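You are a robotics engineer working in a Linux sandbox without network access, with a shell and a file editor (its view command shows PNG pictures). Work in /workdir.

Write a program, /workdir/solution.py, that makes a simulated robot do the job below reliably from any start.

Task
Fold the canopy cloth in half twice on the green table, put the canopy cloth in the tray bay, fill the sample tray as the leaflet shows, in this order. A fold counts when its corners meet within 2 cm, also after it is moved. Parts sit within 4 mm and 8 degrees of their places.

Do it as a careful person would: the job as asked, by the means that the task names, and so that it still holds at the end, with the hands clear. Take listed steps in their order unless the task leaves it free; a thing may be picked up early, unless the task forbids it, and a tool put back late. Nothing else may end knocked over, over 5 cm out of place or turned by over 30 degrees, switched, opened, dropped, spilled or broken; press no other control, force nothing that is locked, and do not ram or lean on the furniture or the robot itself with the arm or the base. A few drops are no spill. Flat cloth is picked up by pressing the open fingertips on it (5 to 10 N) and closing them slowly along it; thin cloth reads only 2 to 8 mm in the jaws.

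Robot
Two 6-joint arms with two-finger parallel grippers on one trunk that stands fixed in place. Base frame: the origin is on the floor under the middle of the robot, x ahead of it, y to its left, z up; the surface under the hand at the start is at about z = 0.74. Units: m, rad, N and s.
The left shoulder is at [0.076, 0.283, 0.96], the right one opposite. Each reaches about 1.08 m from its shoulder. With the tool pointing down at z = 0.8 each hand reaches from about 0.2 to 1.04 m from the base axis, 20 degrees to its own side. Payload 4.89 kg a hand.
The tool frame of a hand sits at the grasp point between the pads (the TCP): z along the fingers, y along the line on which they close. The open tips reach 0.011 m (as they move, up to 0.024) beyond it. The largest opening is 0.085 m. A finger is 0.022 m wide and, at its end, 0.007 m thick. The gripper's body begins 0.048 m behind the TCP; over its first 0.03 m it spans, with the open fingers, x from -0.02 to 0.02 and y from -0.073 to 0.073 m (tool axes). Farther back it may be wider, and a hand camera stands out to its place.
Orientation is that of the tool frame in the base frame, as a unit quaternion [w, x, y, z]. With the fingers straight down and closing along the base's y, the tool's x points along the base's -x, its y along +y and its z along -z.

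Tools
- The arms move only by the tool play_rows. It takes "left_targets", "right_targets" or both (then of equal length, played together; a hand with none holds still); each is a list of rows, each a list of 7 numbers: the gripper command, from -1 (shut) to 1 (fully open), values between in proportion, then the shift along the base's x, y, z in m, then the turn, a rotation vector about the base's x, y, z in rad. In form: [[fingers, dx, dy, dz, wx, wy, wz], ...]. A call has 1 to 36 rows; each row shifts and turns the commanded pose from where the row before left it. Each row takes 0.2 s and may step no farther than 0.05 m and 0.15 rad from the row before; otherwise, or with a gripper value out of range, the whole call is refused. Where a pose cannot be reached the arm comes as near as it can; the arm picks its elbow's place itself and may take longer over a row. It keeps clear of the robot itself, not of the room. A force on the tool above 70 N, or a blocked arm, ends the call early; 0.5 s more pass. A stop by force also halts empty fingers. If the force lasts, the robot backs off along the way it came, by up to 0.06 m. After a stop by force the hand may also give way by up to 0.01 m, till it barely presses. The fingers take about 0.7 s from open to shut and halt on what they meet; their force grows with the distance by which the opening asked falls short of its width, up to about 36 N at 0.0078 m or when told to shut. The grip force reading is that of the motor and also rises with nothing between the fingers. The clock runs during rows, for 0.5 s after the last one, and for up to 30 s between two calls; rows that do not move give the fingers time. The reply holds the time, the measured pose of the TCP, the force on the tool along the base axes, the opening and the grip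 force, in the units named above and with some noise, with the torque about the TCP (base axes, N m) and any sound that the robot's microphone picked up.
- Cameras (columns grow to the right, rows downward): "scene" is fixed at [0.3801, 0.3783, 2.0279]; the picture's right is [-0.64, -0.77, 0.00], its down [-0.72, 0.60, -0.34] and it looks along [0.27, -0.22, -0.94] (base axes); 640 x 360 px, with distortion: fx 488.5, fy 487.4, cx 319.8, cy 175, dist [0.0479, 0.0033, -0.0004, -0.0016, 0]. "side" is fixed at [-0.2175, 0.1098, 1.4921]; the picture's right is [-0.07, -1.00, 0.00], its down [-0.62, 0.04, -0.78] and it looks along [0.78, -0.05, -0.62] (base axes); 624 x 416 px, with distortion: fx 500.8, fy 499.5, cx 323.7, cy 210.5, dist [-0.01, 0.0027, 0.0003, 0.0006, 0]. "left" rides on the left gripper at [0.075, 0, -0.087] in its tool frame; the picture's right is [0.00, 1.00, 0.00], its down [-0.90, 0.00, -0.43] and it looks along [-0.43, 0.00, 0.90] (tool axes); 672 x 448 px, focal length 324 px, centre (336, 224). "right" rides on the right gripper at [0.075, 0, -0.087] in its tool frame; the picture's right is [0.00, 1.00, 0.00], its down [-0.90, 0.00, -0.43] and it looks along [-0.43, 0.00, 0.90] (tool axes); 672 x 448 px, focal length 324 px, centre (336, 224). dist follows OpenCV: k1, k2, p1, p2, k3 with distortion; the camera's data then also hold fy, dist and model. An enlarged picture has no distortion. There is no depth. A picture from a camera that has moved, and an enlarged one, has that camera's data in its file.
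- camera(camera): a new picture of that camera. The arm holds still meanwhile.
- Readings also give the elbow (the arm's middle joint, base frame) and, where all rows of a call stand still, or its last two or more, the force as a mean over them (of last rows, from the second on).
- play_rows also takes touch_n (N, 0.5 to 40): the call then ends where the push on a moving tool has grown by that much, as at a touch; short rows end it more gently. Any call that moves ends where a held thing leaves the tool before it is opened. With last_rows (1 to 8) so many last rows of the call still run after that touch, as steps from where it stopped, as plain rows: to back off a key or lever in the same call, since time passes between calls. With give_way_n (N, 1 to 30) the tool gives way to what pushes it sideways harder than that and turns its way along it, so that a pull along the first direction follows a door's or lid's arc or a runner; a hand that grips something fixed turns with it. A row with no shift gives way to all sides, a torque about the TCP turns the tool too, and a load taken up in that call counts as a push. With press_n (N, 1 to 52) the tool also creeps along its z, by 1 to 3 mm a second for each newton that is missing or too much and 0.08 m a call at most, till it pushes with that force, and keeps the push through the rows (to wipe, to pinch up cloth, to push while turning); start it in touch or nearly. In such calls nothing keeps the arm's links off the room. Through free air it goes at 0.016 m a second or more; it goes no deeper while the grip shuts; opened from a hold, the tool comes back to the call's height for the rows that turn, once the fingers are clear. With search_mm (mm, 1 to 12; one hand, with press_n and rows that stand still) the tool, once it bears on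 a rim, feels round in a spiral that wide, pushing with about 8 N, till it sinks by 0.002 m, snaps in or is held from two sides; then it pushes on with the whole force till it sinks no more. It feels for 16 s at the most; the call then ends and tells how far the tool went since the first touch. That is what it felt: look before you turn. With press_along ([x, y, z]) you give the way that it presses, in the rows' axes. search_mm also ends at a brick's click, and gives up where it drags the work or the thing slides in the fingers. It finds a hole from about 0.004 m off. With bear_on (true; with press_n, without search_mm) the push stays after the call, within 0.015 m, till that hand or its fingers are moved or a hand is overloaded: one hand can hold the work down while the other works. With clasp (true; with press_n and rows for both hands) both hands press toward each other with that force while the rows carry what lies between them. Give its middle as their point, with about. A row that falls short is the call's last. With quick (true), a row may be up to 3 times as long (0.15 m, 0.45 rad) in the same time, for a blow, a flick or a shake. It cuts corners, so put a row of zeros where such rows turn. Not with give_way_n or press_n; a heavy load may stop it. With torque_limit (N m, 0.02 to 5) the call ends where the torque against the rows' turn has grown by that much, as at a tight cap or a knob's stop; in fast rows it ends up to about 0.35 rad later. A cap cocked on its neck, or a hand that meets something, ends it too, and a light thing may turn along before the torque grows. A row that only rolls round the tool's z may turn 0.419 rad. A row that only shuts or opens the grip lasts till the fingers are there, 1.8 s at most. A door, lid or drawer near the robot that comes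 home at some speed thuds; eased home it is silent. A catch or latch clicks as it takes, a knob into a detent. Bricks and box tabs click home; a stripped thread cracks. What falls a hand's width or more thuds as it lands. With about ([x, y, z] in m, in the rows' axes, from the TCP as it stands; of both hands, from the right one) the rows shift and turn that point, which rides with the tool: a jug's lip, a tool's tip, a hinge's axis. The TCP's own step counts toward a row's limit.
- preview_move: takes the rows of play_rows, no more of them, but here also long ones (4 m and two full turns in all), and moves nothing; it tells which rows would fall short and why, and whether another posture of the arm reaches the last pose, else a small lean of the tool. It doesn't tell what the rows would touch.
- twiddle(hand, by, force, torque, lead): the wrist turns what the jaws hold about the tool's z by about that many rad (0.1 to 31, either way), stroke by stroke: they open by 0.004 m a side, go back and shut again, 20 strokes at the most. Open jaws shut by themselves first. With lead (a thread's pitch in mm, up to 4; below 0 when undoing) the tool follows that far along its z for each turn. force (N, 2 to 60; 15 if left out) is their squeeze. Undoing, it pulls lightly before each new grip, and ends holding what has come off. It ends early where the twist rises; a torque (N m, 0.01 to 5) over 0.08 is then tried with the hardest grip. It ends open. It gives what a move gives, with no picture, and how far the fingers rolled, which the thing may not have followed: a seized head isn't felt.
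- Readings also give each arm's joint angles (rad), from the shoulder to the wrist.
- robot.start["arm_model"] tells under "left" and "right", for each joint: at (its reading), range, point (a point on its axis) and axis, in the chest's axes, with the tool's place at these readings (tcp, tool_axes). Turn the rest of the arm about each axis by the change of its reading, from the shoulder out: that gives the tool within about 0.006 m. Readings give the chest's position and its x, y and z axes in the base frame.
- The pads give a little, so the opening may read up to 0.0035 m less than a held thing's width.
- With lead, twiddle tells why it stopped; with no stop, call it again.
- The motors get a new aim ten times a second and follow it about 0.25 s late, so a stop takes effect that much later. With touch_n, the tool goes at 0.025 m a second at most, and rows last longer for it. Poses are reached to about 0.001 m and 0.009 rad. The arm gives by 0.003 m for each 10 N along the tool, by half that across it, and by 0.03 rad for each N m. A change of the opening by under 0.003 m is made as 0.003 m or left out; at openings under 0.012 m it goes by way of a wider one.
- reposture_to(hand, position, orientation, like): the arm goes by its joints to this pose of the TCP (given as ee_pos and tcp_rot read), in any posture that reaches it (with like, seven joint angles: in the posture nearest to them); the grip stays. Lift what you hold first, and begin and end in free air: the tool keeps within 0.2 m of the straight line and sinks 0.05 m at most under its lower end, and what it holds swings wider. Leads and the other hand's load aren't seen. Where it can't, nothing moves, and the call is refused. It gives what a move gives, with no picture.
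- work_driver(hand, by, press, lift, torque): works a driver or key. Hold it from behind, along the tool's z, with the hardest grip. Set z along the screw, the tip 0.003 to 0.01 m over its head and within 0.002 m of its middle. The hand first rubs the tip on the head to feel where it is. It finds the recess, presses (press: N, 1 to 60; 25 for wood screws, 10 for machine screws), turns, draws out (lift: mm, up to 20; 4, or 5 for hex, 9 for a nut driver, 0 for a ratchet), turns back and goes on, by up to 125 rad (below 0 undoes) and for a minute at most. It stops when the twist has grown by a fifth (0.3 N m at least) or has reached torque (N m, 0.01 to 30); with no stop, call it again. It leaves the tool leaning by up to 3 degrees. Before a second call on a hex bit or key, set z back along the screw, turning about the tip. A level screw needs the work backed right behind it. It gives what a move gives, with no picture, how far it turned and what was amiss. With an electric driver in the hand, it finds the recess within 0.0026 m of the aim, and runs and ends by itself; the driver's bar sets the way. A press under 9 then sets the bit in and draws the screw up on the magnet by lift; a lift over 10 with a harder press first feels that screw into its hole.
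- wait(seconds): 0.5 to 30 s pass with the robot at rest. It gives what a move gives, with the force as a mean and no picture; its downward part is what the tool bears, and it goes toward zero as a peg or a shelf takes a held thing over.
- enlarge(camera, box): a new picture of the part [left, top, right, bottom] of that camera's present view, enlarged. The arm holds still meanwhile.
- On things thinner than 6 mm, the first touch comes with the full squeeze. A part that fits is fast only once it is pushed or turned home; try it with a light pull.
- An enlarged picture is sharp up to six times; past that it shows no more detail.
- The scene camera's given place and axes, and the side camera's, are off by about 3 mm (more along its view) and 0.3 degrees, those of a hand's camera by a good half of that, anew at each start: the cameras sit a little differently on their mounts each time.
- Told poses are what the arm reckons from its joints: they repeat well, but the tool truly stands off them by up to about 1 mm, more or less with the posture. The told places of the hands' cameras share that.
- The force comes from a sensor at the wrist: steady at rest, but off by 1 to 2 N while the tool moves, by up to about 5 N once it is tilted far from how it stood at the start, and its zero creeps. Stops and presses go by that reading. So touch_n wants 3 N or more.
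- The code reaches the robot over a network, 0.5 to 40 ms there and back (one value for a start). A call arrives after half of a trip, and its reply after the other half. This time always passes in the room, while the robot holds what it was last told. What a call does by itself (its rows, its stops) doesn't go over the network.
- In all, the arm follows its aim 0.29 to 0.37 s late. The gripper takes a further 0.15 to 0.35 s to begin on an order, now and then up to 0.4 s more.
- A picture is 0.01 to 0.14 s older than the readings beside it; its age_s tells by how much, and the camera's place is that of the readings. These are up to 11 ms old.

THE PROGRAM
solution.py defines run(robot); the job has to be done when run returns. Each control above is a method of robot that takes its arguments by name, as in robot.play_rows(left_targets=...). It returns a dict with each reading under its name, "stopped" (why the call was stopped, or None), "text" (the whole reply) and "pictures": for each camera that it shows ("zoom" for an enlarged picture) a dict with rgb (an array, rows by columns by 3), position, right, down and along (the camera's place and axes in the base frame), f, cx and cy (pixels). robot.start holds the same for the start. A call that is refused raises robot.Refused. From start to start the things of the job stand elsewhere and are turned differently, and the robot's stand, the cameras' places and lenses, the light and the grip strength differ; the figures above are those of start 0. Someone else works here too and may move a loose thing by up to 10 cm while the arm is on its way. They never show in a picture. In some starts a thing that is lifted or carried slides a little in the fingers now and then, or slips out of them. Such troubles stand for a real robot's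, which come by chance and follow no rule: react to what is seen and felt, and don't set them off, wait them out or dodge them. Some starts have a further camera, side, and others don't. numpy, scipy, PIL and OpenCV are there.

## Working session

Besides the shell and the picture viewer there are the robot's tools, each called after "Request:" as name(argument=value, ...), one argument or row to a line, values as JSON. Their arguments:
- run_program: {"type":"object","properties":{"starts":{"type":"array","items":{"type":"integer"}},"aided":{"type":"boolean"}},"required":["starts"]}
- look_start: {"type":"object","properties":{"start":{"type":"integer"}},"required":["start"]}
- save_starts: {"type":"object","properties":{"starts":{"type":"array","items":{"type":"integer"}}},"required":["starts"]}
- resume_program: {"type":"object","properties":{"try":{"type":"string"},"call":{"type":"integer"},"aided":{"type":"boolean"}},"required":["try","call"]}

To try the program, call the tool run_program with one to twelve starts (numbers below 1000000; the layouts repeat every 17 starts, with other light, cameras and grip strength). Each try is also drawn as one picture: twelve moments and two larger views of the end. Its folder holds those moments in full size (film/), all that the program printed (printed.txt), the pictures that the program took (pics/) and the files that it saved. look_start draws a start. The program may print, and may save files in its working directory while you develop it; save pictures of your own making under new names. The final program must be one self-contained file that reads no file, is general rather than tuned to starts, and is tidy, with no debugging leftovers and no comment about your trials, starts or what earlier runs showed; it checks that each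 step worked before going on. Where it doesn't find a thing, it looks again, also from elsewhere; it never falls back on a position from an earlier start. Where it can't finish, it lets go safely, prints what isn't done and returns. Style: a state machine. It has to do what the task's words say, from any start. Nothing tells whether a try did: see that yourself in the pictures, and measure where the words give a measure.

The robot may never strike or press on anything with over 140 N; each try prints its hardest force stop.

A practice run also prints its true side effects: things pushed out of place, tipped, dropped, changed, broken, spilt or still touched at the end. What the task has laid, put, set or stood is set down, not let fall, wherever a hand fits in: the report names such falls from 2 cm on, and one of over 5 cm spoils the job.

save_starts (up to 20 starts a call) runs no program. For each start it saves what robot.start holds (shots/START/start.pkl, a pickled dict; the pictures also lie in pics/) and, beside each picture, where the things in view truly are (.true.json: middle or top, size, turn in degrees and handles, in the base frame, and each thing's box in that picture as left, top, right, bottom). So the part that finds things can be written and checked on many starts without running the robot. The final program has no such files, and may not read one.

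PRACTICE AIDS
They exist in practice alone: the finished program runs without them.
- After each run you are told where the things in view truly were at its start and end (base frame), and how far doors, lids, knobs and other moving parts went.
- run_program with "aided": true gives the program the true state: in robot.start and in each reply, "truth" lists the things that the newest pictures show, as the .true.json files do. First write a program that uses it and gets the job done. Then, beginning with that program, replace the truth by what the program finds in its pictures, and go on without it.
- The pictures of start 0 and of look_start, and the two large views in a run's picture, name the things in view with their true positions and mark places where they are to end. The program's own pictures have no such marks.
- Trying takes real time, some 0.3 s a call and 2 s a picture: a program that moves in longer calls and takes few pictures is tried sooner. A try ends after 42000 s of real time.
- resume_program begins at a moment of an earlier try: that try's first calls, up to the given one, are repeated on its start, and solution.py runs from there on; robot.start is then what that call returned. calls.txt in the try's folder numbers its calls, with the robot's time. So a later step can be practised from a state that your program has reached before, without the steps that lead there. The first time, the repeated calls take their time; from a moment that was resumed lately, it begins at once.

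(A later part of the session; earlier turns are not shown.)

```bash
cd /workdir && cat src/a_base.py
```

```text
import collections
import copy
import functools
import itertools

import cv2
import numpy as np
from scipy import ndimage, optimize
from scipy.spatial.transform import Rotation

HANDS = ("left", "right")
OUTWARD = {"left": -1.0, "right": 1.0}
UP = np.array([0.0, 0.0, 1.0])
FINGERS_DOWN = Rotation.from_quat([0, 1, 0, 0])
JAW_MAX = 0.085
LENS = np.array([0.075, 0.0, -0.087])
SIGHT = np.array([-0.18, 0.0, 0.984])


# ---------------------------------------------------------------- geometry

def norm(v):
    return float(np.linalg.norm(v))


def unit(v):
    v = np.asarray(v, float)
    return v / max(norm(v), 1e-9)


def wrap(angle, period=2 * np.pi):
    return (angle + period / 2) % period - period / 2


def heading(v):
    return float(np.arctan2(v[1], v[0]))


def toward(angle):
    return np.array([np.cos(angle), np.sin(angle)])


def left_of(v):
    return np.array([-v[1], v[0]])


def turned(v, angle):
    return np.asarray(v) @ np.array([toward(angle), left_of(toward(angle))])


def at(xy, z):
    return np.array([xy[0], xy[1], z], float)


def inside(points, size, centre=(0.0, 0.0)):
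    return (np.abs(np.asarray(points)[..., :2] - centre) <= np.asarray(size) / 2).all(-1)


class Frame:
    """A level frame, given by its origin and turn in the frame that it is based on."""

    def __init__(self, origin, yaw):
        self.origin = np.array(origin, float)
        self.yaw = float(yaw)
        self.axes = Rotation.from_euler("z", yaw).as_matrix()

    def to_base(self, p):
        return self.origin + np.asarray(p) @ self.axes.T

    def from_base(self, p):
        return (np.asarray(p) - self.origin) @ self.axes

    def nudged(self, x, y, yaw, z=0.0):
        return Frame(self.origin + [x, y, z], self.yaw + yaw)


class Pose:
    """A tool pose: place, turn about the upright, and the lean of the fingers.

    With no lean the hand's camera sits opposite to toward(yaw) and the jaws
    close across it. The lean is a level vector: where the fingers point, in rad.
    """

    def __init__(self, p, yaw, lean=(0.0, 0.0)):
        self.p = np.array(p, float)
        self.yaw = float(yaw)
        self.lean = np.array(lean, float)
        tilt = Rotation.from_rotvec([self.lean[1], -self.lean[0], 0.0])
        self.rot = tilt * Rotation.from_rotvec(self.yaw * UP) * FINGERS_DOWN
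        self.axes = self.rot.as_matrix()

    @staticmethod
    def of(p, rot):
        z = rot.apply(UP)
        lean = unit(z[:2]) * np.arccos(np.clip(-z[2], -1, 1))
        level = Rotation.from_rotvec([-lean[1], lean[0], 0.0]) * rot
        return Pose(p, heading(level.apply([-1.0, 0, 0])), lean)

    def moved(self, shift):
        return Pose(self.p + shift, self.yaw, self.lean)

    def backed(self, distance):
        return self.moved(-distance * self.axes[:, 2])

    def placed(self, p):
        return Pose(p, self.yaw, self.lean)

    def blend(self, other, s):
        return Pose(self.p + s * (other.p - self.p), self.yaw + s * (other.yaw - self.yaw),
                    self.lean + s * (other.lean - self.lean))


class View:
    """A picture with its camera's data, in a given frame."""

    def __init__(self, picture, frame):
        self.rgb = np.asarray(picture["rgb"])
        self.height, self.width = self.rgb.shape[:2]
        self.eye = frame.from_base(picture["position"])
        axes = np.array([picture[k] for k in ("right", "down", "along")], float) @ frame.axes
        self.axes = Rotation.from_matrix(axes).as_matrix()
        self.focal = np.array([picture["f"], picture.get("fy", picture["f"])], float)
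        self.centre = np.array([picture["cx"], picture["cy"]], float) - 0.5
        self.dist = np.array(picture.get("dist", np.zeros(5)), float)
        self.free = np.pad(np.ones((self.height - 4, self.width - 4), np.uint8), 2)

    def remounted(self, error):
        """The same picture from a camera that is shifted and turned by error, in its own axes."""
        view = copy.copy(self)
        view.eye = self.eye + error[:3] @ self.axes
        view.axes = Rotation.from_rotvec(error[3:]).as_matrix() @ self.axes
        return view

    def _bend(self, n):
        k1, k2, p1, p2, k3 = self.dist[:5]
        x, y = n[..., 0], n[..., 1]
        r2 = np.minimum(x * x + y * y, 3.0)
        k = 1 + r2 * (k1 + r2 * (k2 + r2 * k3))
        return np.stack([x * k + 2 * p1 * x * y + p2 * (r2 + 2 * x * x),
                         y * k + p1 * (r2 + 2 * y * y) + 2 * p2 * x * y], -1)

    def pixel(self, points):
        c = (np.asarray(points, float) - self.eye) @ self.axes.T
        n = c[..., :2] / np.maximum(c[..., 2:], 1e-4)
        return (self._bend(n) if self.dist.any() else n) * self.focal + self.centre

    def ray(self, pixels):
        seen = (np.asarray(pixels, float) - self.centre) / self.focal
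        n = seen
        if self.dist.any():
            for _ in range(6):
                n = n + seen - self._bend(n)
        return np.concatenate([n, np.ones_like(n[..., :1])], -1) @ self.axes

    def ground(self, pixels, z=0.0):
        ray = self.ray(pixels)
        return self.eye + ray * ((z - self.eye[2]) / ray[..., 2:])

    def shows(self, points):
        uv = np.round(np.clip(self.pixel(points), 0, [self.width - 1, self.height - 1])).astype(int)
        return self.free[uv[..., 1], uv[..., 0]] > 0

    def frames(self, points):
        """Whether all the points lie well before the camera, and some of them in its picture."""
        size = np.array([self.width, self.height])
        return ((points - self.eye) @ self.axes[2]).min() > 0.07 and inside(self.pixel(points), size, size / 2).any()

    def without(self, things):
        """The same picture, in which these things count as not seen."""
        view = copy.copy(self)
        view.free = self.free.copy()
        for thing in things:
            view.hide(thing.points())
        return view

    def box(self, points):
        """The part of the picture to enlarge for these points."""
        uv = self.pixel(points)
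        size = np.array([self.width, self.height])
        half = size / 2 * np.clip((np.ptp(uv, axis=0) / size).max(), 1 / 6, 1)
        centre = np.clip((uv.min(0) + uv.max(0)) / 2, half, size - half)
        return [*(centre - half), *(centre + half)]

    def hide(self, points):
        """Marks what lies behind the hull of these points as not seen."""
        points = points[(points - self.eye) @ self.axes[2] > 0.01]
        if len(points) > 2:
            hull = cv2.convexHull(np.clip(self.pixel(points), -9999, 9999).astype(np.int32))
            cv2.fillConvexPoly(self.free, hull, 0)
            cv2.polylines(self.free, [hull], True, 0, int(self.focal[0] / 30))

    def sample(self, points, image=None):
        """The picture's values at a 2-D array of points; 0 outside of it."""
        uv = np.clip(self.pixel(points), -9, 9999).astype(np.float32)
        return cv2.remap(self.rgb if image is None else image, uv[..., 0], uv[..., 1], cv2.INTER_LINEAR)


class Grid:
    """A raster over the table: columns along x, rows along y."""

    def __init__(self, low, high, step):
        self.low, self.step = np.array(low, float), step
        self.size = np.round((np.array(high) - self.low) / step).astype(int) + 1

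    def points(self, z=0.0):
        x, y = np.meshgrid(*(self.low[k] + self.step * np.arange(self.size[k]) for k in (0, 1)))
        return np.stack([x, y, np.full_like(x, z)], -1)

    def cell(self, xy):
        return (np.asarray(xy)[..., :2] - self.low) / self.step

    def place(self, cells):
        return self.low + self.step * np.asarray(cells)

    def read(self, image, xy):
        cells = self.cell(xy)
        return ndimage.map_coordinates(image, [cells[..., 1], cells[..., 0]], order=1, output=float)


class Block:
    """Something in the way: an upright prism over a rectangle with round corners."""

    def __init__(self, centre, size, top, yaw=0.0, radius=0.0):
        self.centre, self.half = np.array(centre[:2], float), np.array(size, float) / 2
        self.top, self.radius = top, radius
        self.axes = np.array([toward(yaw), left_of(toward(yaw))])

    def beside(self, points):
        out = np.abs((points[..., :2] - self.centre) @ self.axes.T) - self.half
        return np.linalg.norm(np.maximum(out, 0), axis=-1) + np.minimum(out.max(-1), 0) - self.radius

    def points(self):
        corners = self.centre + (self.half + self.radius) * [[1, 1], [1, -1], [-1, -1], [-1, 1]] @ self.axes
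        return np.array([at(xy, z) for xy in corners for z in (0.0, self.top)])

    def gap(self, points):
        beside, above = self.beside(points), points[..., 2] - self.top
        return np.hypot(np.maximum(beside, 0), np.maximum(above, 0)) + np.minimum(np.maximum(beside, above), 0)


# ---------------------------------------------------------------- the robot

def finger_length(opening):
    """How far the fingertips reach beyond the TCP."""
    return float(np.interp(opening, [0, 0.045, 0.065, JAW_MAX], [0.0235, 0.0225, 0.019, 0.012]))


@functools.lru_cache(64)
def hand_outline(opening):
    """Points on the outside of the fingers, and of the rest of the hand, in tool axes."""
    def skin(profile):
        rings = np.vstack([np.linspace(a, b, 5) for a, b in zip(profile, profile[1:])])
        return np.vstack([rings * [x, y, 1] for x in (-1, 0, 1) for y in (-1, 1)])

    half, tip = opening / 2, finger_length(opening)
    knuckle = 0.061 + 0.1 * opening, -0.061 - 0.29 * opening
    fingers = skin([(0.011, half, tip - 0.037), (0.011, half, tip), (0.011, half + 0.007, tip),
                    (0.008, half + 0.013, tip - 0.006), (0.008, half + 0.013, tip - 0.036)])
    body = skin([(0.014, half + 0.014, tip - 0.038), (0.014, half + 0.031, tip - 0.045),
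                 (0.014, *knuckle), (0.037, 0.03, -0.1), (0.037, 0.03, -0.15)])
    palm = skin([(0.019, 0.0, -0.047), (0.019, 0.025, -0.047)])
    camera = [(x, y, z) for x, z in ((0.088, -0.082), (0.066, -0.092), (0.097, -0.103), (-0.052, -0.082))
              for y in (-0.013, 0.013)]
    return fingers, np.vstack([body, palm, camera])


Posture = collections.namedtuple("Posture", "stretch pitch roll spine")


class Arm:
    """What one arm can reach, from the robot's own model of it."""

    THICK = np.array([0.07] * 7 + [0.06, 0.06, 0.05])

    def __init__(self, start, hand):
        model = start["arm_model"][hand]
        point = np.array(model["point"]) + start["chest position"]
        tcp = np.array(model["tcp"]) + start["chest position"]
        across = np.array(model["axis"][1])
        self.root = at(point[0], point[1][2])
        self.upper = norm(np.cross(point[3] - point[1], across))
        self.fore = norm(np.cross(point[4] - point[3], across))
        self.offset = float((point[5] - point[0]) @ across)
        self.wrist = float((point[6] - point[5]) @ np.cross(across, UP))
        self.tool = norm(np.cross(tcp - point[5], model["axis"][5]))

    def posture(self, p, axes):
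        """The share of its length that the arm stretches, the wrist's pitch and roll, and points along the arm."""
        x, _, z = axes.T
        head = p - self.tool * z
        bearing = self.bearing(head)
        ahead = at(toward(bearing), 0)
        outward = unit(np.cross(z, np.cross(UP, ahead)))
        wrist = head - self.wrist * outward
        far, high = (wrist - self.root) @ ahead, wrist[2] - self.root[2]
        span = np.hypot(far, high)
        rise = np.arctan2(high, far) + np.arccos(np.clip(
            (self.upper ** 2 + span ** 2 - self.fore ** 2) / (2 * self.upper * span), -1, 1))
        elbow = self.root + self.upper * (np.cos(rise) * ahead + np.sin(rise) * UP)
        end = self.root + far * ahead + high * UP
        spine = np.vstack([np.linspace(elbow, end, 6), (end + wrist) / 2, wrist, wrist - 0.03 * outward, head])
        roll = np.arctan2(np.cross(-x, outward) @ z, -x @ outward)
        pitch = heading([(end - elbow)[2], (end - elbow) @ ahead]) % (2 * np.pi) + heading([outward @ ahead, outward[2]])
        return Posture(float(span / (self.upper + self.fore)), pitch, float(roll), spine)

    def bearing(self, p):
        w = p - self.root
        return heading(w) - float(np.arcsin(np.clip(self.offset / max(norm(w[:2]), 1e-6), -1, 1)))


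class Rig:
    """Moves and pictures, in the frame of the work place."""

    STRETCH = 0.978
    PITCH = 4.68
    ROLL = 2.9
    FLOORS = ("table", "plate")

    def __init__(self, robot):
        self.robot = robot
        self.last = robot.start
        self.arms = {hand: Arm(robot.start, hand) for hand in HANDS}
        self.jaws = {hand: JAW_MAX for hand in HANDS}
        self.frame = Frame([0, 0, 0], 0)
        self.mounts = {hand: np.zeros(6) for hand in HANDS}
        self.blocks = {}

    def call(self, control, **arguments):
        reply = getattr(self.robot, control)(**arguments)
        if "left_ee_pos" in reply:
            self.last = reply
        return reply

    def view(self, camera, box=None):
        """A new picture, or that part of it enlarged."""
        if box is None:
            picture = self.call("camera", camera=camera)["pictures"][camera]
        else:
            picture = self.call("enlarge", camera=camera, box=[int(round(v)) for v in box])["pictures"]["zoom"]
        view = View(picture, self.frame)
        if camera in HANDS:
            pose = self.pose(camera)
            fingers, body = hand_outline(self.width(camera))
            for part in (fingers, body[body[:, 0] < 0.02]):
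                for side in (-1, 1):
                    view.hide(pose.p + part[part[:, 1] * side >= 0] @ pose.axes.T)
            view = view.remounted(self.mounts[camera])
        return view

    def wait(self, seconds):
        self.call("wait", seconds=seconds)

    def width(self, hand):
        return self.last[hand + "_width"]

    def force(self, hand):
        return np.array(self.last[hand + "_contact_force"]) @ self.frame.axes

    def pose(self, hand):
        w, x, y, z = self.last[hand + "_tcp_rot"]
        rot = Rotation.from_euler("z", -self.frame.yaw) * Rotation.from_quat([x, y, z, w])
        return Pose.of(self.frame.from_base(self.last[hand + "_ee_pos"]), rot)

    def tip(self, hand):
        pose = self.pose(hand)
        return pose.p + finger_length(self.width(hand)) * pose.axes[:, 2]

    def posture(self, hand, pose):
        posture = self.arms[hand].posture(self.frame.to_base(pose.p), self.frame.axes @ pose.axes)
        return posture._replace(spine=self.frame.from_base(posture.spine))

    def bearing(self, hand, p):
        """The yaw at which the hand at p has its camera toward the arm."""
        return self.arms[hand].bearing(self.frame.to_base(p)) - self.frame.yaw

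    def reaches(self, hand, pose):
        posture = self.posture(hand, pose)
        return posture.stretch <= self.STRETCH and posture.pitch <= self.PITCH and abs(posture.roll) <= self.ROLL

    def balls(self, hand, pose, opening):
        """Middles and radii of balls that stand for the arm, the hand and, last, the fingers."""
        fingers, body = (pose.p + points @ pose.axes.T for points in hand_outline(opening))
        return np.vstack([self.posture(hand, pose).spine, body, fingers]), np.pad(Arm.THICK, (0, len(body) + len(fingers)))

    def room(self, hand, pose, opening=0.0, without=()):
        """The least gap between the hand or its arm and the known things; fingers may touch what is worked on."""
        (points, thick), fingers = self.balls(hand, pose, opening), len(hand_outline(opening)[0])
        return min((float((block.gap(points) - thick)[:-fingers if name in self.FLOORS else None].min())
                    for name, block in self.blocks.items() if name not in without), default=1.0)

    def room_along(self, hand, path):
        """The least room on the way from where the hand is through these poses."""
        poses = [self.unwound(hand, pose) for pose in [self.pose(hand), *path]]
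        return min(self.room(hand, a.blend(b, s), self.jaws[hand])
                   for a, b in zip(poses, poses[1:]) for s in np.linspace(0.1, 1, 10))

    def apart(self, poses, opening=0.0):
        """The least gap between the two arms at these poses."""
        (left, thick), (right, _) = (self.balls(hand, poses[hand], opening) for hand in HANDS)
        return float((np.linalg.norm(left[:, None] - right, axis=-1) - thick[:, None] - thick).min())

    def tipped(self, hand, tip, yaw, lean=(0.0, 0.0), way=None, opening=0.0, most=1.1):
        """The pose with the fingertips at tip that leans no farther along way than the reach needs, or None."""
        way = toward(self.bearing(hand, tip)) if way is None else way
        for more in np.arange(0.0, most, 0.04):
            pose = Pose(tip, yaw, np.asarray(lean) + more * way)
            pose = pose.moved(-finger_length(opening) * pose.axes[:, 2])
            if self.reaches(hand, pose):
                return pose
        return None

    def facing(self, hand, target, distance, yaw=None, sight=SIGHT, pitch=0.0):
        """The steepest pose from which the hand's camera has the target along sight, in the tool's axes."""
        way = self.bearing(hand, target)
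        yaw = way if yaw is None else yaw
        for lean in np.arange(0.0, 1.1, 0.05):
            pose = Pose(target, yaw, pitch * toward(yaw) + lean * toward(way))
            pose = pose.moved(-pose.axes @ (LENS + distance * sight))
            if self.reaches(hand, pose):
                break
        return pose

    def unwound(self, hand, pose):
        """The pose with its yaw counted the way that the wrist can roll."""
        bearing = self.bearing(hand, pose.p)
        return Pose(pose.p, bearing + wrap(pose.yaw - bearing), pose.lean)

    def move(self, paths, speed=0.22, turn=0.7, jaws=None, **options):
        """Takes each hand through its list of poses, both in step; True unless it was stopped."""
        for hand, opening in (jaws or {}).items():
            self.jaws[hand] = opening
        paths = {hand: [self.unwound(hand, pose) for pose in [self.pose(hand)] + list(path)]
                 for hand, path in paths.items()}
        legs = len(next(iter(paths.values()))) - 1
        spans = [max(max(norm(p[k + 1].p - p[k].p) / speed,
                         (abs(p[k + 1].yaw - p[k].yaw) + norm(p[k + 1].lean - p[k].lean)) / turn, 1e-6)
                     for p in paths.values()) for k in range(legs)]
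        ends = np.concatenate([[0], np.cumsum(spans)])
        count = int(np.ceil(ends[-1] / 0.2))
        pace = np.ones(count) if count < 3 else np.array([0.35, 0.75] + [1.0] * (count - 2) + [0.7, 0.3])
        marks = np.interp(np.cumsum(pace) / pace.sum() * ends[-1], ends, np.arange(legs + 1))
        rows = {}
        for hand, path in paths.items():
            poses = [path[0]]
            for mark in marks:
                k = min(int(mark), legs - 1)
                poses.append(path[k].blend(path[k + 1], mark - k))
            rows[hand] = [self.row(hand, b.p - a.p, (b.rot * a.rot.inv()).as_rotvec())
                          for a, b in zip(poses, poses[1:])]
        return self.play(rows, **options)

    def insist(self, paths, **options):
        """A move that goes on to its last poses if it was stopped only because something left a hand."""
        if not self.move(paths, **options) and "left the tool" in self.last["text"]:
            self.move({hand: path[-1:] for hand, path in paths.items()}, **options)

    def go(self, hand, *poses, jaws=None, **options):
        return self.move({hand: poses}, jaws=None if jaws is None else {hand: jaws}, **options)

    def rest(self, hand):
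        """A pose in which the hand is out of the other's way."""
        root = self.frame.from_base(self.arms[hand].root)[:2]
        p = at(root + 0.48 * unit([0.6 * OUTWARD[hand], -0.15] - root), 0.3)
        return self.tipped(hand, p, self.bearing(hand, p))

    def make_way(self, hand, pose, jaws=None):
        """Takes the hand to a pose in free air, and the other hand to its rest."""
        other = HANDS[hand == "left"]
        paths = {hand: [pose]}
        if norm(self.pose(other).p - self.rest(other).p) > 0.02:
            paths[other] = [self.rest(other)]
            if norm((self.pose(other).p - pose.p)[:2]) < 0.25:
                self.move({other: paths.pop(other)})
        return self.move(paths, jaws=None if jaws is None else {hand: jaws})

    def row(self, hand, shift=(0, 0, 0), spin=(0, 0, 0), jaws=None):
        opening = self.jaws[hand] if jaws is None else jaws
        command = np.clip(2 * opening / JAW_MAX - 1, -1, 1)
        return [float(v) for v in (command, *self.frame.axes @ shift, *self.frame.axes @ spin)]

    def play(self, rows, **options):
        count = len(next(iter(rows.values())))
        for first in range(0, count, 36):
            part = {hand + "_targets": r[first:first + 36] for hand, r in rows.items()}
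            if self.call("play_rows", **part, **options)["stopped"]:
                return False
        return True

    def set_jaws(self, jaws):
        self.jaws.update(jaws)
        self.play({hand: [self.row(hand)] for hand in jaws})
```

```bash
cd /workdir && cat src/c_sheet.py && sed -n 1,300p src/d_cloth.py
```

```text
# ---------------------------------------------------------------- seeing the cloth

SIDE = 0.28
STRIPE_INSETS = (0.022, 0.033)
STRIPE_WIDTH = 0.012
STRIPE_PITCH = 0.056


def strip_end(view, frame):
    """The frame moved onto the far right corner of the cloth, if the picture shows that near it."""
    edges = Edges.joined([Edges.line((0.0, -0.07), (0.0, -0.01), 0.003, 20), Edges.line((-0.01, 0.0), (-0.12, 0.0), 0.003, 30)])
    found, count = align(frame, view, [(edges, 1 - greenness(view.rgb), 0.3)], (0.025, 0.008), 0.003)
    return found if count >= 32 else frame


class Tip:
    """A point of the cloth's outline, its two edges, and how like one of its own corners it looks."""

    def __init__(self, xy, edges, likeness):
        self.xy, self.edges, self.likeness = xy, edges, likeness
        self.inward = unit(edges[0] + edges[1])
        self.angle = float(np.arccos(np.clip(edges[0] @ edges[1], -1, 1)))


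class Sheet:
    """The cloth as one picture shows it, mapped onto the table."""

    def __init__(self, view, centre, reach, tray, height=0.003):
        self.grid = Grid(np.asarray(centre[:2]) - reach, np.asarray(centre[:2]) + reach, 0.001)
        points = self.grid.points(height)
        self.rgb = view.sample(points)
        self.seen = ndimage.binary_erosion(view.shows(points)) & inside(points, TABLE + [0.0, 0.2])
        self.on_green = (points[..., 1] > FRONT + 0.003) & (tray.block().beside(points) > 0.008)
        red, green, blue = log_colours(self.rgb, 1.0).transpose(2, 0, 1)
        self.stripes = green - blue + 1.5 * (green - red)
        self.mask = self._cut_out(blue - green, blue - red)
        self.area = self.mask.sum() * self.grid.step ** 2
        self.found = self.area > 0.006
        if self.found:
            rows, columns = np.nonzero(self.mask)
            self.middle = self.grid.place([columns.mean(), rows.mean()])
            self.whole = not (ndimage.binary_dilation(self.mask, iterations=3) & ~self.seen).any()
            self.outline = self._trace()
            self.depth = cv2.distanceTransform(self.mask.astype(np.uint8), cv2.DIST_L2, 5) * self.grid.step

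    def _cut_out(self, blueness, depth):
        if not self.seen.any():
            return self.seen
        table = self.seen & (blueness < np.percentile(blueness[self.seen], 10) + 0.08)
        blueness, depth = blueness - np.median(blueness[table]), depth - np.median(depth[table])
        sure = self.seen & (blueness > 0.55) & (depth > 0.5)
        likely = (sure | self.seen & self.on_green & (blueness > 0.4) & (depth > 0.22)).astype(np.uint8)
        labels, count = ndimage.label(cv2.morphologyEx(likely, cv2.MORPH_OPEN, np.ones((3, 3), np.uint8)))
        votes = np.bincount(labels[sure], minlength=count + 1)
        votes[0] = 0
        if votes.max() < 200:
            return np.zeros_like(sure)
        return ndimage.binary_fill_holes(labels == votes.argmax())

    def _trace(self):
        """The outline, counter-clockwise, a point to each millimetre."""
        contours, _ = cv2.findContours(self.mask.astype(np.uint8), cv2.RETR_EXTERNAL, cv2.CHAIN_APPROX_NONE)
        line = max(contours, key=len)
        line = line[::1 if cv2.contourArea(line, oriented=True) > 0 else -1, 0].astype(float)
        line = ndimage.gaussian_filter1d(line, 1.0, axis=0, mode="wrap")
        along = np.concatenate([[0], np.cumsum(np.linalg.norm(np.diff(line, axis=0), axis=1))])
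        marks = np.arange(0, along[-1], 1.0)
        return self.grid.place(np.stack([np.interp(marks, along, line[:, k]) for k in (0, 1)], -1))

    def covers(self, xy):
        return self.grid.read(self.mask.astype(np.float32), xy)

    def unmoved(self, view, nearest=FRONT):
        """Whether another picture shows hardly any of the table just within the outline, beyond that y."""
        inward = (np.roll(self.outline, -5, 0) - np.roll(self.outline, 5, 0)) @ [[0, 100], [-100, 0]]
        within = np.column_stack([self.outline + 0.01 * inward, np.full(len(inward), 0.004)])[None]
        seen = view.shows(within) & (self.outline[:, 1] > nearest)
        return (seen & (view.sample(within, greenness(view.rgb)) > 0.6)).sum() <= 0.12 * seen.sum()

    def corners(self):
        """Where four straight lines along its sides meet, counter-clockwise from the near left."""
        box = cv2.boxPoints(cv2.minAreaRect(self.outline.astype(np.float32))).astype(float)
        box = np.array(sorted(box, key=lambda corner: heading(corner - box.mean(0))))
        for _ in range(2):
            lines = []
            for a, b in zip(box, np.roll(box, -1, 0)):
                along, off = turned(self.outline - a, -heading(b - a)).T
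                near = (np.abs(along / norm(b - a) - 0.5) < 0.42) & (off < 0.045)
                if near.sum() < 20:
                    return box
                lines.append(cv2.fitLine(self.outline[near].astype(np.float32), cv2.DIST_L1, 0, 1e-4, 1e-3).ravel())
            normals = np.array([left_of(line[:2]) for line in lines])
            offsets = np.array([normal @ line[2:] for normal, line in zip(normals, lines)])
            box = np.array([np.linalg.lstsq(normals[[k - 1, k]], offsets[[k - 1, k]], rcond=None)[0] for k in range(4)])
        return box

    def sides(self):
        """The lengths of its near, right, far and left sides."""
        corners = self.corners()
        return np.linalg.norm(np.roll(corners, -1, 0) - corners, axis=1)

    def slant(self):
        """How far its sides are turned from those of the table."""
        a, b, c, d = self.corners()
        return heading(b + c - a - d + left_of(a + b - c - d))

    def measures(self, width, depth, slack):
        """Whether it is a rectangle of about this size."""
        return np.abs(self.sides() - [width, depth, width, depth]).max() < slack and self.area > 0.85 * width * depth

    def flaws(self):
        """How far each corner falls short of that of the cloth laid flat."""
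        short = np.maximum(SIDE - self.sides(), 0)
        missing = np.linalg.norm(self.outline - self.corners()[:, None], axis=-1).min(1)
        return missing + 0.6 * np.maximum(short, np.roll(short, 1))

    def _first_stripe(self, a, b):
        """For the side from a to b: a function that gives how far the nearest stripe along it lies within some points."""
        along, steps = unit(b - a), np.arange(-0.02, 0.11, 0.001)
        marks = np.arange(0.0, norm(b - a), 0.002)
        patch = a + marks[:, None, None] * along + steps[:, None] * left_of(along)
        stripes, within = self.grid.read(self.stripes, patch), self.grid.read(self.depth, patch) > 0.002
        ridges = (stripes[:, 11:-11] - np.maximum(stripes[:, 22:], stripes[:, :-22])) * (within[:, 22:] & within[:, :-22])
        waves = np.maximum(ridges, 0) ** 2 * np.interp(steps[11:-11], [0.04, 0.07], [1.0, 0.3])
        waves = ndimage.gaussian_filter1d(waves @ np.exp(2j * np.pi * (steps[11:-11] - 0.014) / STRIPE_PITCH), 4)
        turns = np.unwrap(np.angle(waves)) / (2 * np.pi)
        line = 0.014 + STRIPE_PITCH * (turns - np.round(np.median(turns)))
        return lambda xy: np.interp((xy - a) @ along, marks, line) - (xy - a) @ left_of(along)

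    def insets(self, points):
        """By the stripes, how far these points lie within the near, right, far and left edges of the flat cloth."""
        corners = self.corners()
        sides = [self._first_stripe(a, b) for a, b in zip(corners, np.roll(corners, -1, 0))]
        margins = [np.percentile(side(self.outline[np.abs(side(self.outline) - side(a + 0.5 * (b - a))) < 0.015]), 75)
                   for side, a, b in zip(sides, corners, np.roll(corners, -1, 0))]
        return np.array([STRIPE_INSETS[int(margins[k] > margins[k - 2])] - side(points) for k, side in enumerate(sides)])

    def stripe_offset(self, xy, way, band=0.01):
        """How far from xy, along way, the nearest stripe crosses."""
        steps = np.linspace(-STRIPE_PITCH, STRIPE_PITCH, 113)
        patch = xy + steps[:, None, None] * way + np.linspace(-band, band, 21)[None, :, None] * left_of(way)
        profile = self.grid.read(self.stripes, patch).mean(1) * np.hanning(len(steps))
        return float(np.angle(profile @ np.exp(2j * np.pi * steps / STRIPE_PITCH))) * STRIPE_PITCH / (2 * np.pi)

    def carried_to(self, other, turn):
        """The map of places on this sheet to those on the other, which is it after a slide and about this turn."""
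        rows, columns = np.nonzero(self.mask[::6, ::6])
        spots = self.grid.place(6 * np.column_stack([columns, rows])) - self.middle
        turn = max(turn + np.radians(np.arange(-45, 46, 5)),
                   key=lambda t: other.covers(other.middle + turned(spots, t)).mean() - 0.03 * abs(t - turn))
        return lambda xy: other.middle + turned(xy - self.middle, turn)

    def _angles(self, span):
        back, on = (np.roll(self.outline, k, 0) - self.outline for k in (span, -span))
        return np.arctan2(on[:, 0] * back[:, 1] - on[:, 1] * back[:, 0], (on * back).sum(1)) % (2 * np.pi)

    def tips(self):
        line = self.outline
        angle = np.minimum(self._angles(18), self._angles(45) + 0.1)
        sharpest = (angle == ndimage.minimum_filter1d(angle, 31, mode="wrap")) & (angle < 2.35)
        clear = ndimage.binary_erosion(self.seen, iterations=6).astype(np.float32)
        tips = []
        for k in np.nonzero(sharpest & (self.grid.read(clear, line) > 0.5))[0]:
            edges = [unit(line[(k + sense * 30) % len(line)] - line[(k + sense * 4) % len(line)]) for sense in (1, -1)]
            xy = line[k] - 0.001 * unit(edges[0] + edges[1])
            tips.append(Tip(xy, edges, self._corner_likeness(xy, edges)))
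        return tips

    def _corner_likeness(self, xy, edges):
        """At its own corners, the cloth's first stripes cross at set distances from both edges."""
        steps = np.arange(0.004, 0.047, 0.002)
        patch = xy + steps[:, None, None] * edges[0] + steps[None, :, None] * edges[1]
        inside = self.covers(patch) > 0.5
        if inside.mean() < 0.7:
            return 0.0
        seen = self.grid.read(self.stripes, patch)[inside]
        seen = unit(seen - seen.mean())
        insets = np.arange(0.014, 0.04, 0.0015)
        trust = np.exp(-0.5 * (np.abs(insets[:, None] + 0.001 - STRIPE_INSETS).min(1) / 0.007) ** 2)
        bands = np.clip((STRIPE_WIDTH / 2 - np.abs(steps - insets[:, None])) / 0.005 + 0.5, 0, 1)
        drawn = np.maximum(bands[:, None, :, None], bands[None, :, None, :])[:, :, inside]
        drawn = drawn - drawn.mean(-1, keepdims=True)
        match = drawn @ seen / (np.linalg.norm(drawn, axis=-1) + 1e-9)
        square = np.exp(-0.5 * (np.arcsin(np.clip(edges[0] @ edges[1], -1, 1)) / 0.45) ** 2)
        return float(max((match * trust * trust[:, None]).max(), 0) * square)


# ---------------------------------------------------------------- handling the cloth

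PINCH = 0.036
DOWN = [0.0, 0.0, -1.0]


class Pinch:
    """A hand's pose on the cloth, which finger stays still (+1, -1 or 0 for neither) and its yaw for laying."""

    def __init__(self, pose, steady=0.0, lay_yaw=None):
        self.pose, self.steady, self.lay_yaw = pose, steady, lay_yaw

    def shut(self):
        return self.pose.moved(at(self.steady * PINCH / 2 * left_of(toward(self.pose.yaw)), 0))


class ClothHands:
    """The ways in which the hands take, move and lay the cloth."""

    def __init__(self, rig, tray):
        self.rig, self.tray = rig, tray

    def right_edge(self):
        """How far toward the tray the cloth is laid."""
        return min(self.tray.place([-TRAY[0] / 2, y])[0] for y in (-TRAY[1] / 2, TRAY[1] / 2)) - 0.03

    def level(self, hand, xy, yaw, opening=PINCH, shift=0.0):
        """The pose with both fingertips down at xy, from which the hand can shift along its jaws, or None."""
        rig = self.rig
        way = toward(yaw) * np.sign(np.cos(yaw - rig.bearing(hand, at(xy, 0))))
        lean = np.zeros(2)
        for spot in (xy + shift * left_of(toward(yaw)), xy):
            pose = rig.tipped(hand, at(spot, 0.004), yaw, lean, way, opening, most=0.85 - norm(lean))
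            if pose is None:
                return None
            lean = pose.lean
        pose = pose.moved(at(unit(lean) * min(norm(lean), 0.3) * 0.012, 0.009 * np.sin(norm(lean)) - 0.004))
        return pose if rig.room(hand, pose, opening) > 0.002 else None

    def hover(self, hand, pose, height):
        """The pose over the given one, leaning more if the reach asks for it."""
        tip = pose.p + finger_length(0.0) * pose.axes[:, 2] + height * UP
        return self.rig.tipped(hand, tip, pose.yaw, pose.lean) or pose.backed(height)

    def touch_down(self, poses):
        """Lowers each hand from just over its pose till it touches."""
        for hand, pose in poses.items():
            self.rig.go(hand, pose.moved(-0.008 * UP), touch_n=4)

    def work_jaws(self, grips, start, end, force):
        """Shuts or opens the fingers slowly while they press on the cloth."""
        rig = self.rig
        openings = [start, *np.linspace(start, end, 1 + round(abs(end - start) / 0.0065)), end, end]
        for hand, grip in grips.items():
            steady = grip.steady * left_of(toward(rig.pose(hand).yaw))
            rows = [rig.row(hand, at(steady * (before - after) / 2, 0), jaws=after) for before, after in zip(openings, openings[1:])]
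            rig.jaws[hand] = end
            if not rig.play({hand: rows}, press_n=force, press_along=DOWN):
                rig.set_jaws({hand: end})

    def approach(self, grips):
        self.rig.move({hand: [self.hover(hand, grip.pose, 0.14)] for hand, grip in grips.items()},
                      jaws={hand: PINCH for hand in grips})

    def come_down(self, poses):
        self.rig.move({hand: [pose.moved(0.04 * UP), pose.moved(0.014 * UP)] for hand, pose in poses.items()})
        self.touch_down(poses)

    def hold_down(self, hand):
        self.rig.play({hand: [self.rig.row(hand)] * 3}, press_n=8, press_along=DOWN, bear_on=True)

    def pinch(self, grips):
        """Pinches the cloth up from over it and lifts it a little; unless all hands hold it, they let go again."""
        rig = self.rig
        self.come_down({hand: grip.pose for hand, grip in grips.items()})
        self.work_jaws(grips, PINCH, 0.0, 7)
        rig.move({hand: [rig.pose(hand).moved(0.02 * UP)] for hand in grips}, speed=0.1)
        held = self.holding(grips)
        if len(held) < len(grips):
            self.unpinch(held)
            self.leave(grips)
        return len(held) == len(grips)

    def holds(self, hand):
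        return self.rig.width(hand) > 0.0006

    def holding(self, grips):
        return {hand: grip for hand, grip in grips.items() if self.holds(hand)}

    def unpinch(self, grips, stroke=False):
        """Sets the pinched cloth down and opens each pinch out again; with stroke, on to the cloth's edge."""
        rig = self.rig
        for hand in grips:
            self.touch_down({hand: rig.pose(hand).moved(-rig.tip(hand)[2] * UP)})
        for hand, grip in grips.items():
            self.work_jaws({hand: grip}, 0.0, PINCH + 0.01, 4)
            outward = -grip.steady * left_of(toward(rig.pose(hand).yaw))
            if stroke and len(grips) > 1 and outward[0] * OUTWARD[hand] > 0.9:
                rig.go(hand, rig.pose(hand).moved(at(0.032 * outward, 0)), speed=0.04, press_n=3, press_along=DOWN)
                if hand == "left":
                    self.hold_down(hand)

    def rise(self, hands, height):
        self.rig.insist({hand: [self.hover(hand, self.rig.pose(hand), z) for z in (0.03, height)] for hand in hands})

    def leave(self, hands):
        rig = self.rig
        if any(rig.jaws[hand] < 0.018 for hand in hands):
            rig.set_jaws({hand: max(rig.jaws[hand], PINCH) for hand in hands})
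        self.rise(hands, 0.12)

    def slide(self, hand, sheet, opening, track):
        """Presses the open fingertips on the cloth's middle and takes it along a track of (xy, turn), if it can."""
        rig = self.rig
        track = [(sheet.middle, 0.0)] + track
        yaws = rig.bearing(hand, at(track[-1][0], 0)) - track[-1][1] / 2 + np.radians(np.arange(-75, 76, 15))

        def footing(k):
            soles = sheet.middle + np.outer([-1, 1], left_of(toward(yaws[k]))) * (opening / 2 + 0.003)
            return min(sheet.grid.read(sheet.depth, soles).min(), 0.025) - 0.001 * abs(k - 5)

        for k in sorted(range(len(yaws)), key=footing, reverse=True):
            poses = [self.level(hand, xy, yaws[k] + turn, opening) for xy, turn in track]
            if all(poses):
                break
        else:
            return False
        rig.go(hand, self.hover(hand, poses[0], 0.1), poses[0].moved(0.03 * UP), jaws=opening)
        rig.go(hand, poses[0].moved(-0.008 * UP), touch_n=3)
        lift = (rig.pose(hand).p - poses[0].p)[2]
        rig.go(hand, *[pose.moved(lift * UP) for pose in poses[1:]], speed=0.07, turn=0.6, press_n=3, press_along=DOWN)
        self.rise([hand], 0.1)
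        return True

    def pat(self, hand, spots, way, floor=0.0):
        """Presses creases flat with the shut fingertips at these spots, coming down a little along way."""
        rig, bearing = self.rig, self.rig.bearing(hand, at(spots[0], 0))
        yaw = bearing + wrap(heading(way) + np.pi / 2 - bearing, np.pi)
        poses = [rig.tipped(hand, at(xy, floor), yaw, most=0.8) for xy in spots]
        poses = [pose for pose in poses if pose and rig.room(hand, pose, without=["tray"]) > 0.002]
        for k, pose in enumerate(poses):
            over = pose.moved(at(-0.012 * way, 0.022))
            rig.go(hand, rig.pose(hand).moved(0.022 * UP) if k else self.hover(hand, over, 0.05), over, jaws=0.0)
            rig.go(hand, pose.moved(0.002 * UP), pose.moved(-0.004 * UP), touch_n=4)
        if poses:
            self.rise([hand], 0.07)

    def brush(self, hand, xy, way, length):
        """Opens what is turned over: one fingertip holds the cloth at xy, the other brushes out along way, just over it."""
        rig, bearing = self.rig, self.rig.bearing(hand, at(xy, 0))
        yaw = bearing + wrap(heading(way) + np.pi / 2 - bearing, np.pi)
        steady = -np.sign(way @ left_of(toward(yaw)))
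        pose = self.level(hand, xy, yaw, 0.0, -steady * length / 2)
        if pose:
            pose = Pose(pose.p, yaw, pose.lean + 0.04 * way)
            rig.go(hand, self.hover(hand, pose, 0.07), pose.moved(0.012 * UP), jaws=0.0)
            self.touch_down({hand: pose})
            self.work_jaws({hand: Pinch(pose, steady)}, 0.0, length, 5)
            self.rise([hand], 0.05)

    def smooth_corner(self, hand, sheet, k):
        corners, flaw = sheet.corners(), sheet.flaws()[k]
        edges = np.array([unit(corners[j % 4] - corners[k]) for j in (k + 1, k - 1)])
        way, length = -unit(edges.sum(0)), float(np.clip(2 * flaw + 0.025, 0.055, 0.075))
        if flaw > 0.007:
            self.brush(hand, corners[k] - length * way, way, length)
        self.pat(hand, corners[k] + np.array([(0.045, 0.01), (0.01, 0.045), (0.02, 0.02), (0.004, 0.004)]) @ edges, way)


class Spreader(ClothHands):
    """Opens the cloth out: both hands take the two likeliest corners, draw it taut and lay it."""

    FAR_EDGE = -0.03
    YAWS = ((90, 270), (180,))
    LIFT = [(-0.12, 0.32), (-0.22, 0.32)]

    def __init__(self, rig, tray):
        super().__init__(rig, tray)
        self.forget()

    def forget(self):
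        self.known, self.taken = [], []
        self.laid, self.slid = False, None
        self.slides = self.misses = 0

    def advance(self, sheet):
        """One step toward a flat cloth; gives the place where the cloth then lies."""
        if (self.tray.block().beside(sheet.outline) < -0.03).any():
            return self.fetch(sheet)
        self._recall(sheet)
        pairs = self._pairs(sheet)
        for merit, a, b in pairs:
            if merit < pairs[0][0] - (0.15, 0.5, 9.0)[min(self.slides, 2)]:
                break
            grips = self._grips(sheet, a, b)
            if grips:
                return self._take(grips, dict(zip(HANDS, (a, b))))
        if pairs and self.slides < 2 and self._arrange(sheet, *pairs[0][1:]):
            return self.rig.tip("left")[:2]
        for tip in sorted(sheet.tips(), key=lambda t: -self._worth(t) - 3 * norm(t.xy - sheet.middle)):
            grip = self._grip("left", sheet, tip, 0.0)
            if grip:
                return self._take({"left": grip}, {"left": tip})
        return self.fetch(sheet)

    def _recall(self, sheet):
        """Brings what is known of the corners up to date: what trails behind a lay is nearly always one."""
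        if self.slid:
            follow = self.slid[0].carried_to(sheet, self.slid[1])
            self.known = [(follow(xy), value) for xy, value in self.known]
            self.taken = [follow(xy) for xy in self.taken]
        if self.laid:
            free = [tip.xy for tip in sheet.tips() if all(norm(tip.xy - xy) > 0.09 for xy in self.taken)]
            if free:
                tail = max(free, key=lambda xy: min(norm(xy - held) for held in self.taken))
                depth = self.FAR_EDGE - tail[1]
                self.known += [(xy, 0.85 if xy is tail else 0.3 + 0.45 * ((self.FAR_EDGE - xy[1]) / depth) ** 4)
                               for xy in free if xy is tail or xy[1] < self.FAR_EDGE - 0.6 * depth]
        self.slid, self.laid = None, False

    def _worth(self, tip):
        """How likely the tip is one of the cloth's own corners."""
        near = [(norm(xy - tip.xy), value) for xy, value in self.known if norm(xy - tip.xy) < 0.045]
        prior = min(near)[1] if near else np.interp(tip.angle, [0.9, 1.7, 2.3], [0.4, 0.15, 0.0])
        return float(max(prior, np.interp(tip.likeness, [0.4, 0.8], [0, 1]))) + 0.15 * tip.likeness

    def _pairs(self, sheet):
        """(merit, left tip, right tip), the best first."""
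        found = []
        tips = sheet.tips()
        for a in tips:
            for b in tips:
                line = b.xy - a.xy
                if norm(line) < 0.15 or unit(left_of(line)) @ (sheet.middle - a.xy) > 0.015:
                    continue
                merit = self._worth(a) + self._worth(b) + 3 * min(norm(line), 0.26) - 0.06 * abs(heading(line))
                merit -= 0.7 * (norm(line) > 0.305)
                if self.taken and all(min(norm(tip.xy - xy) for xy in self.taken) < 0.05 for tip in (a, b)):
                    merit -= 0.1 if sheet.area > 0.8 * SIDE ** 2 else 0.9
                found.append((merit, a, b))
        return sorted(found, key=lambda pair: -pair[0])

    def _lay_spot(self, hand, yaw):
        """Where the hand lays its corner down when it stands at this yaw."""
        slant = abs(np.sin(yaw))
        x = self.right_edge() - np.interp(slant, [0.0, 0.7, 1.0], [0.013, 0.035, 0.07])
        y = self.FAR_EDGE - np.interp(slant, [0.0, 0.7, 1.0], [0.032, 0.028, 0.012])
        return np.array([x - 0.19 * (hand == "left"), y])

    def _lay_yaws(self, hand):
        """Jaws along the held edge leave it smoothest; they turn from there only as the reach asks for it."""
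        for yaws in self.YAWS:
            good = [yaw for yaw in np.radians(yaws) if self.level(hand, self._lay_spot(hand, yaw), yaw)]
            if good:
                return good
        return []

    def _grip(self, hand, sheet, tip, slant):
        """The pinch nearest to the tip that has both fingertips on the cloth, or None."""
        spots = Grid(tip.xy - 0.06, tip.xy + 0.06, 0.002).points()[..., :2].reshape(-1, 2)
        turn = slant + wrap(heading(tip.inward) - heading([-OUTWARD[hand], -1.0]) - slant)
        options = []
        for lay_yaw in self._lay_yaws(hand):
            for skew in np.radians([0, -15, 15, -30, 30, -45, 45]):
                yaw = lay_yaw + turn + skew
                soles = turned([(u, side * (PINCH / 2 + v)) for u in (-0.006, 0.006) for v in (0.0015, 0.0055)
                                for side in (-1, 1)], yaw)
                good = spots[sheet.grid.read(sheet.depth, spots[:, None] + soles).min(1) >= 0.0035 + 0.004 * self.misses]
                roll = wrap(lay_yaw - self.rig.bearing(hand, at(self._lay_spot(hand, lay_yaw), 0))) + turn + skew
                if len(good) and abs(roll) < Rig.ROLL:
                    xy = good[np.linalg.norm(good - tip.xy, axis=1).argmin()]
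                    cost = norm(xy - tip.xy) + 0.02 * abs(skew) * tip.likeness + 0.002 * abs(roll)
                    options.append((cost, xy, yaw, lay_yaw))
        for _, xy, yaw, lay_yaw in sorted(options, key=lambda option: option[0]):
            steady = np.sign((xy - tip.xy) @ left_of(toward(yaw)))
            pose = self.level(hand, xy, yaw, shift=steady * PINCH / 2)
            if pose and xy[1] > FRONT + 0.02:
                return Pinch(pose, steady, lay_yaw)
        return None

    def _grips(self, sheet, a, b):
        slant = heading(b.xy - a.xy)
        if abs(slant) > 1.1:
            return None
        grips = {hand: self._grip(hand, sheet, tip, slant) for hand, tip in zip(HANDS, (a, b))}
        return grips if all(grips.values()) and self._gap(grips) > 0.015 else None

    def _gap(self, grips):
        """The least gap between the arms, from these pinches till the cloth hangs before the robot."""
        rig = self.rig
        shut = {hand: grip.shut() for hand, grip in grips.items()}
        ends = self._paths(grips, self._slack_span(shut), self.LIFT)
        ways = {hand: [rig.unwound(hand, pose) for pose in (self.hover(hand, shut[hand], 0.14), ends[hand][0])] for hand in grips}
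        return min(rig.apart({hand: grip.pose for hand, grip in grips.items()}, PINCH), rig.apart(shut),
                   *(rig.apart({hand: a.blend(b, s) for hand, (a, b) in ways.items()}) for s in np.linspace(0, 1, 6)))

    @staticmethod
    def _slack_span(poses):
```

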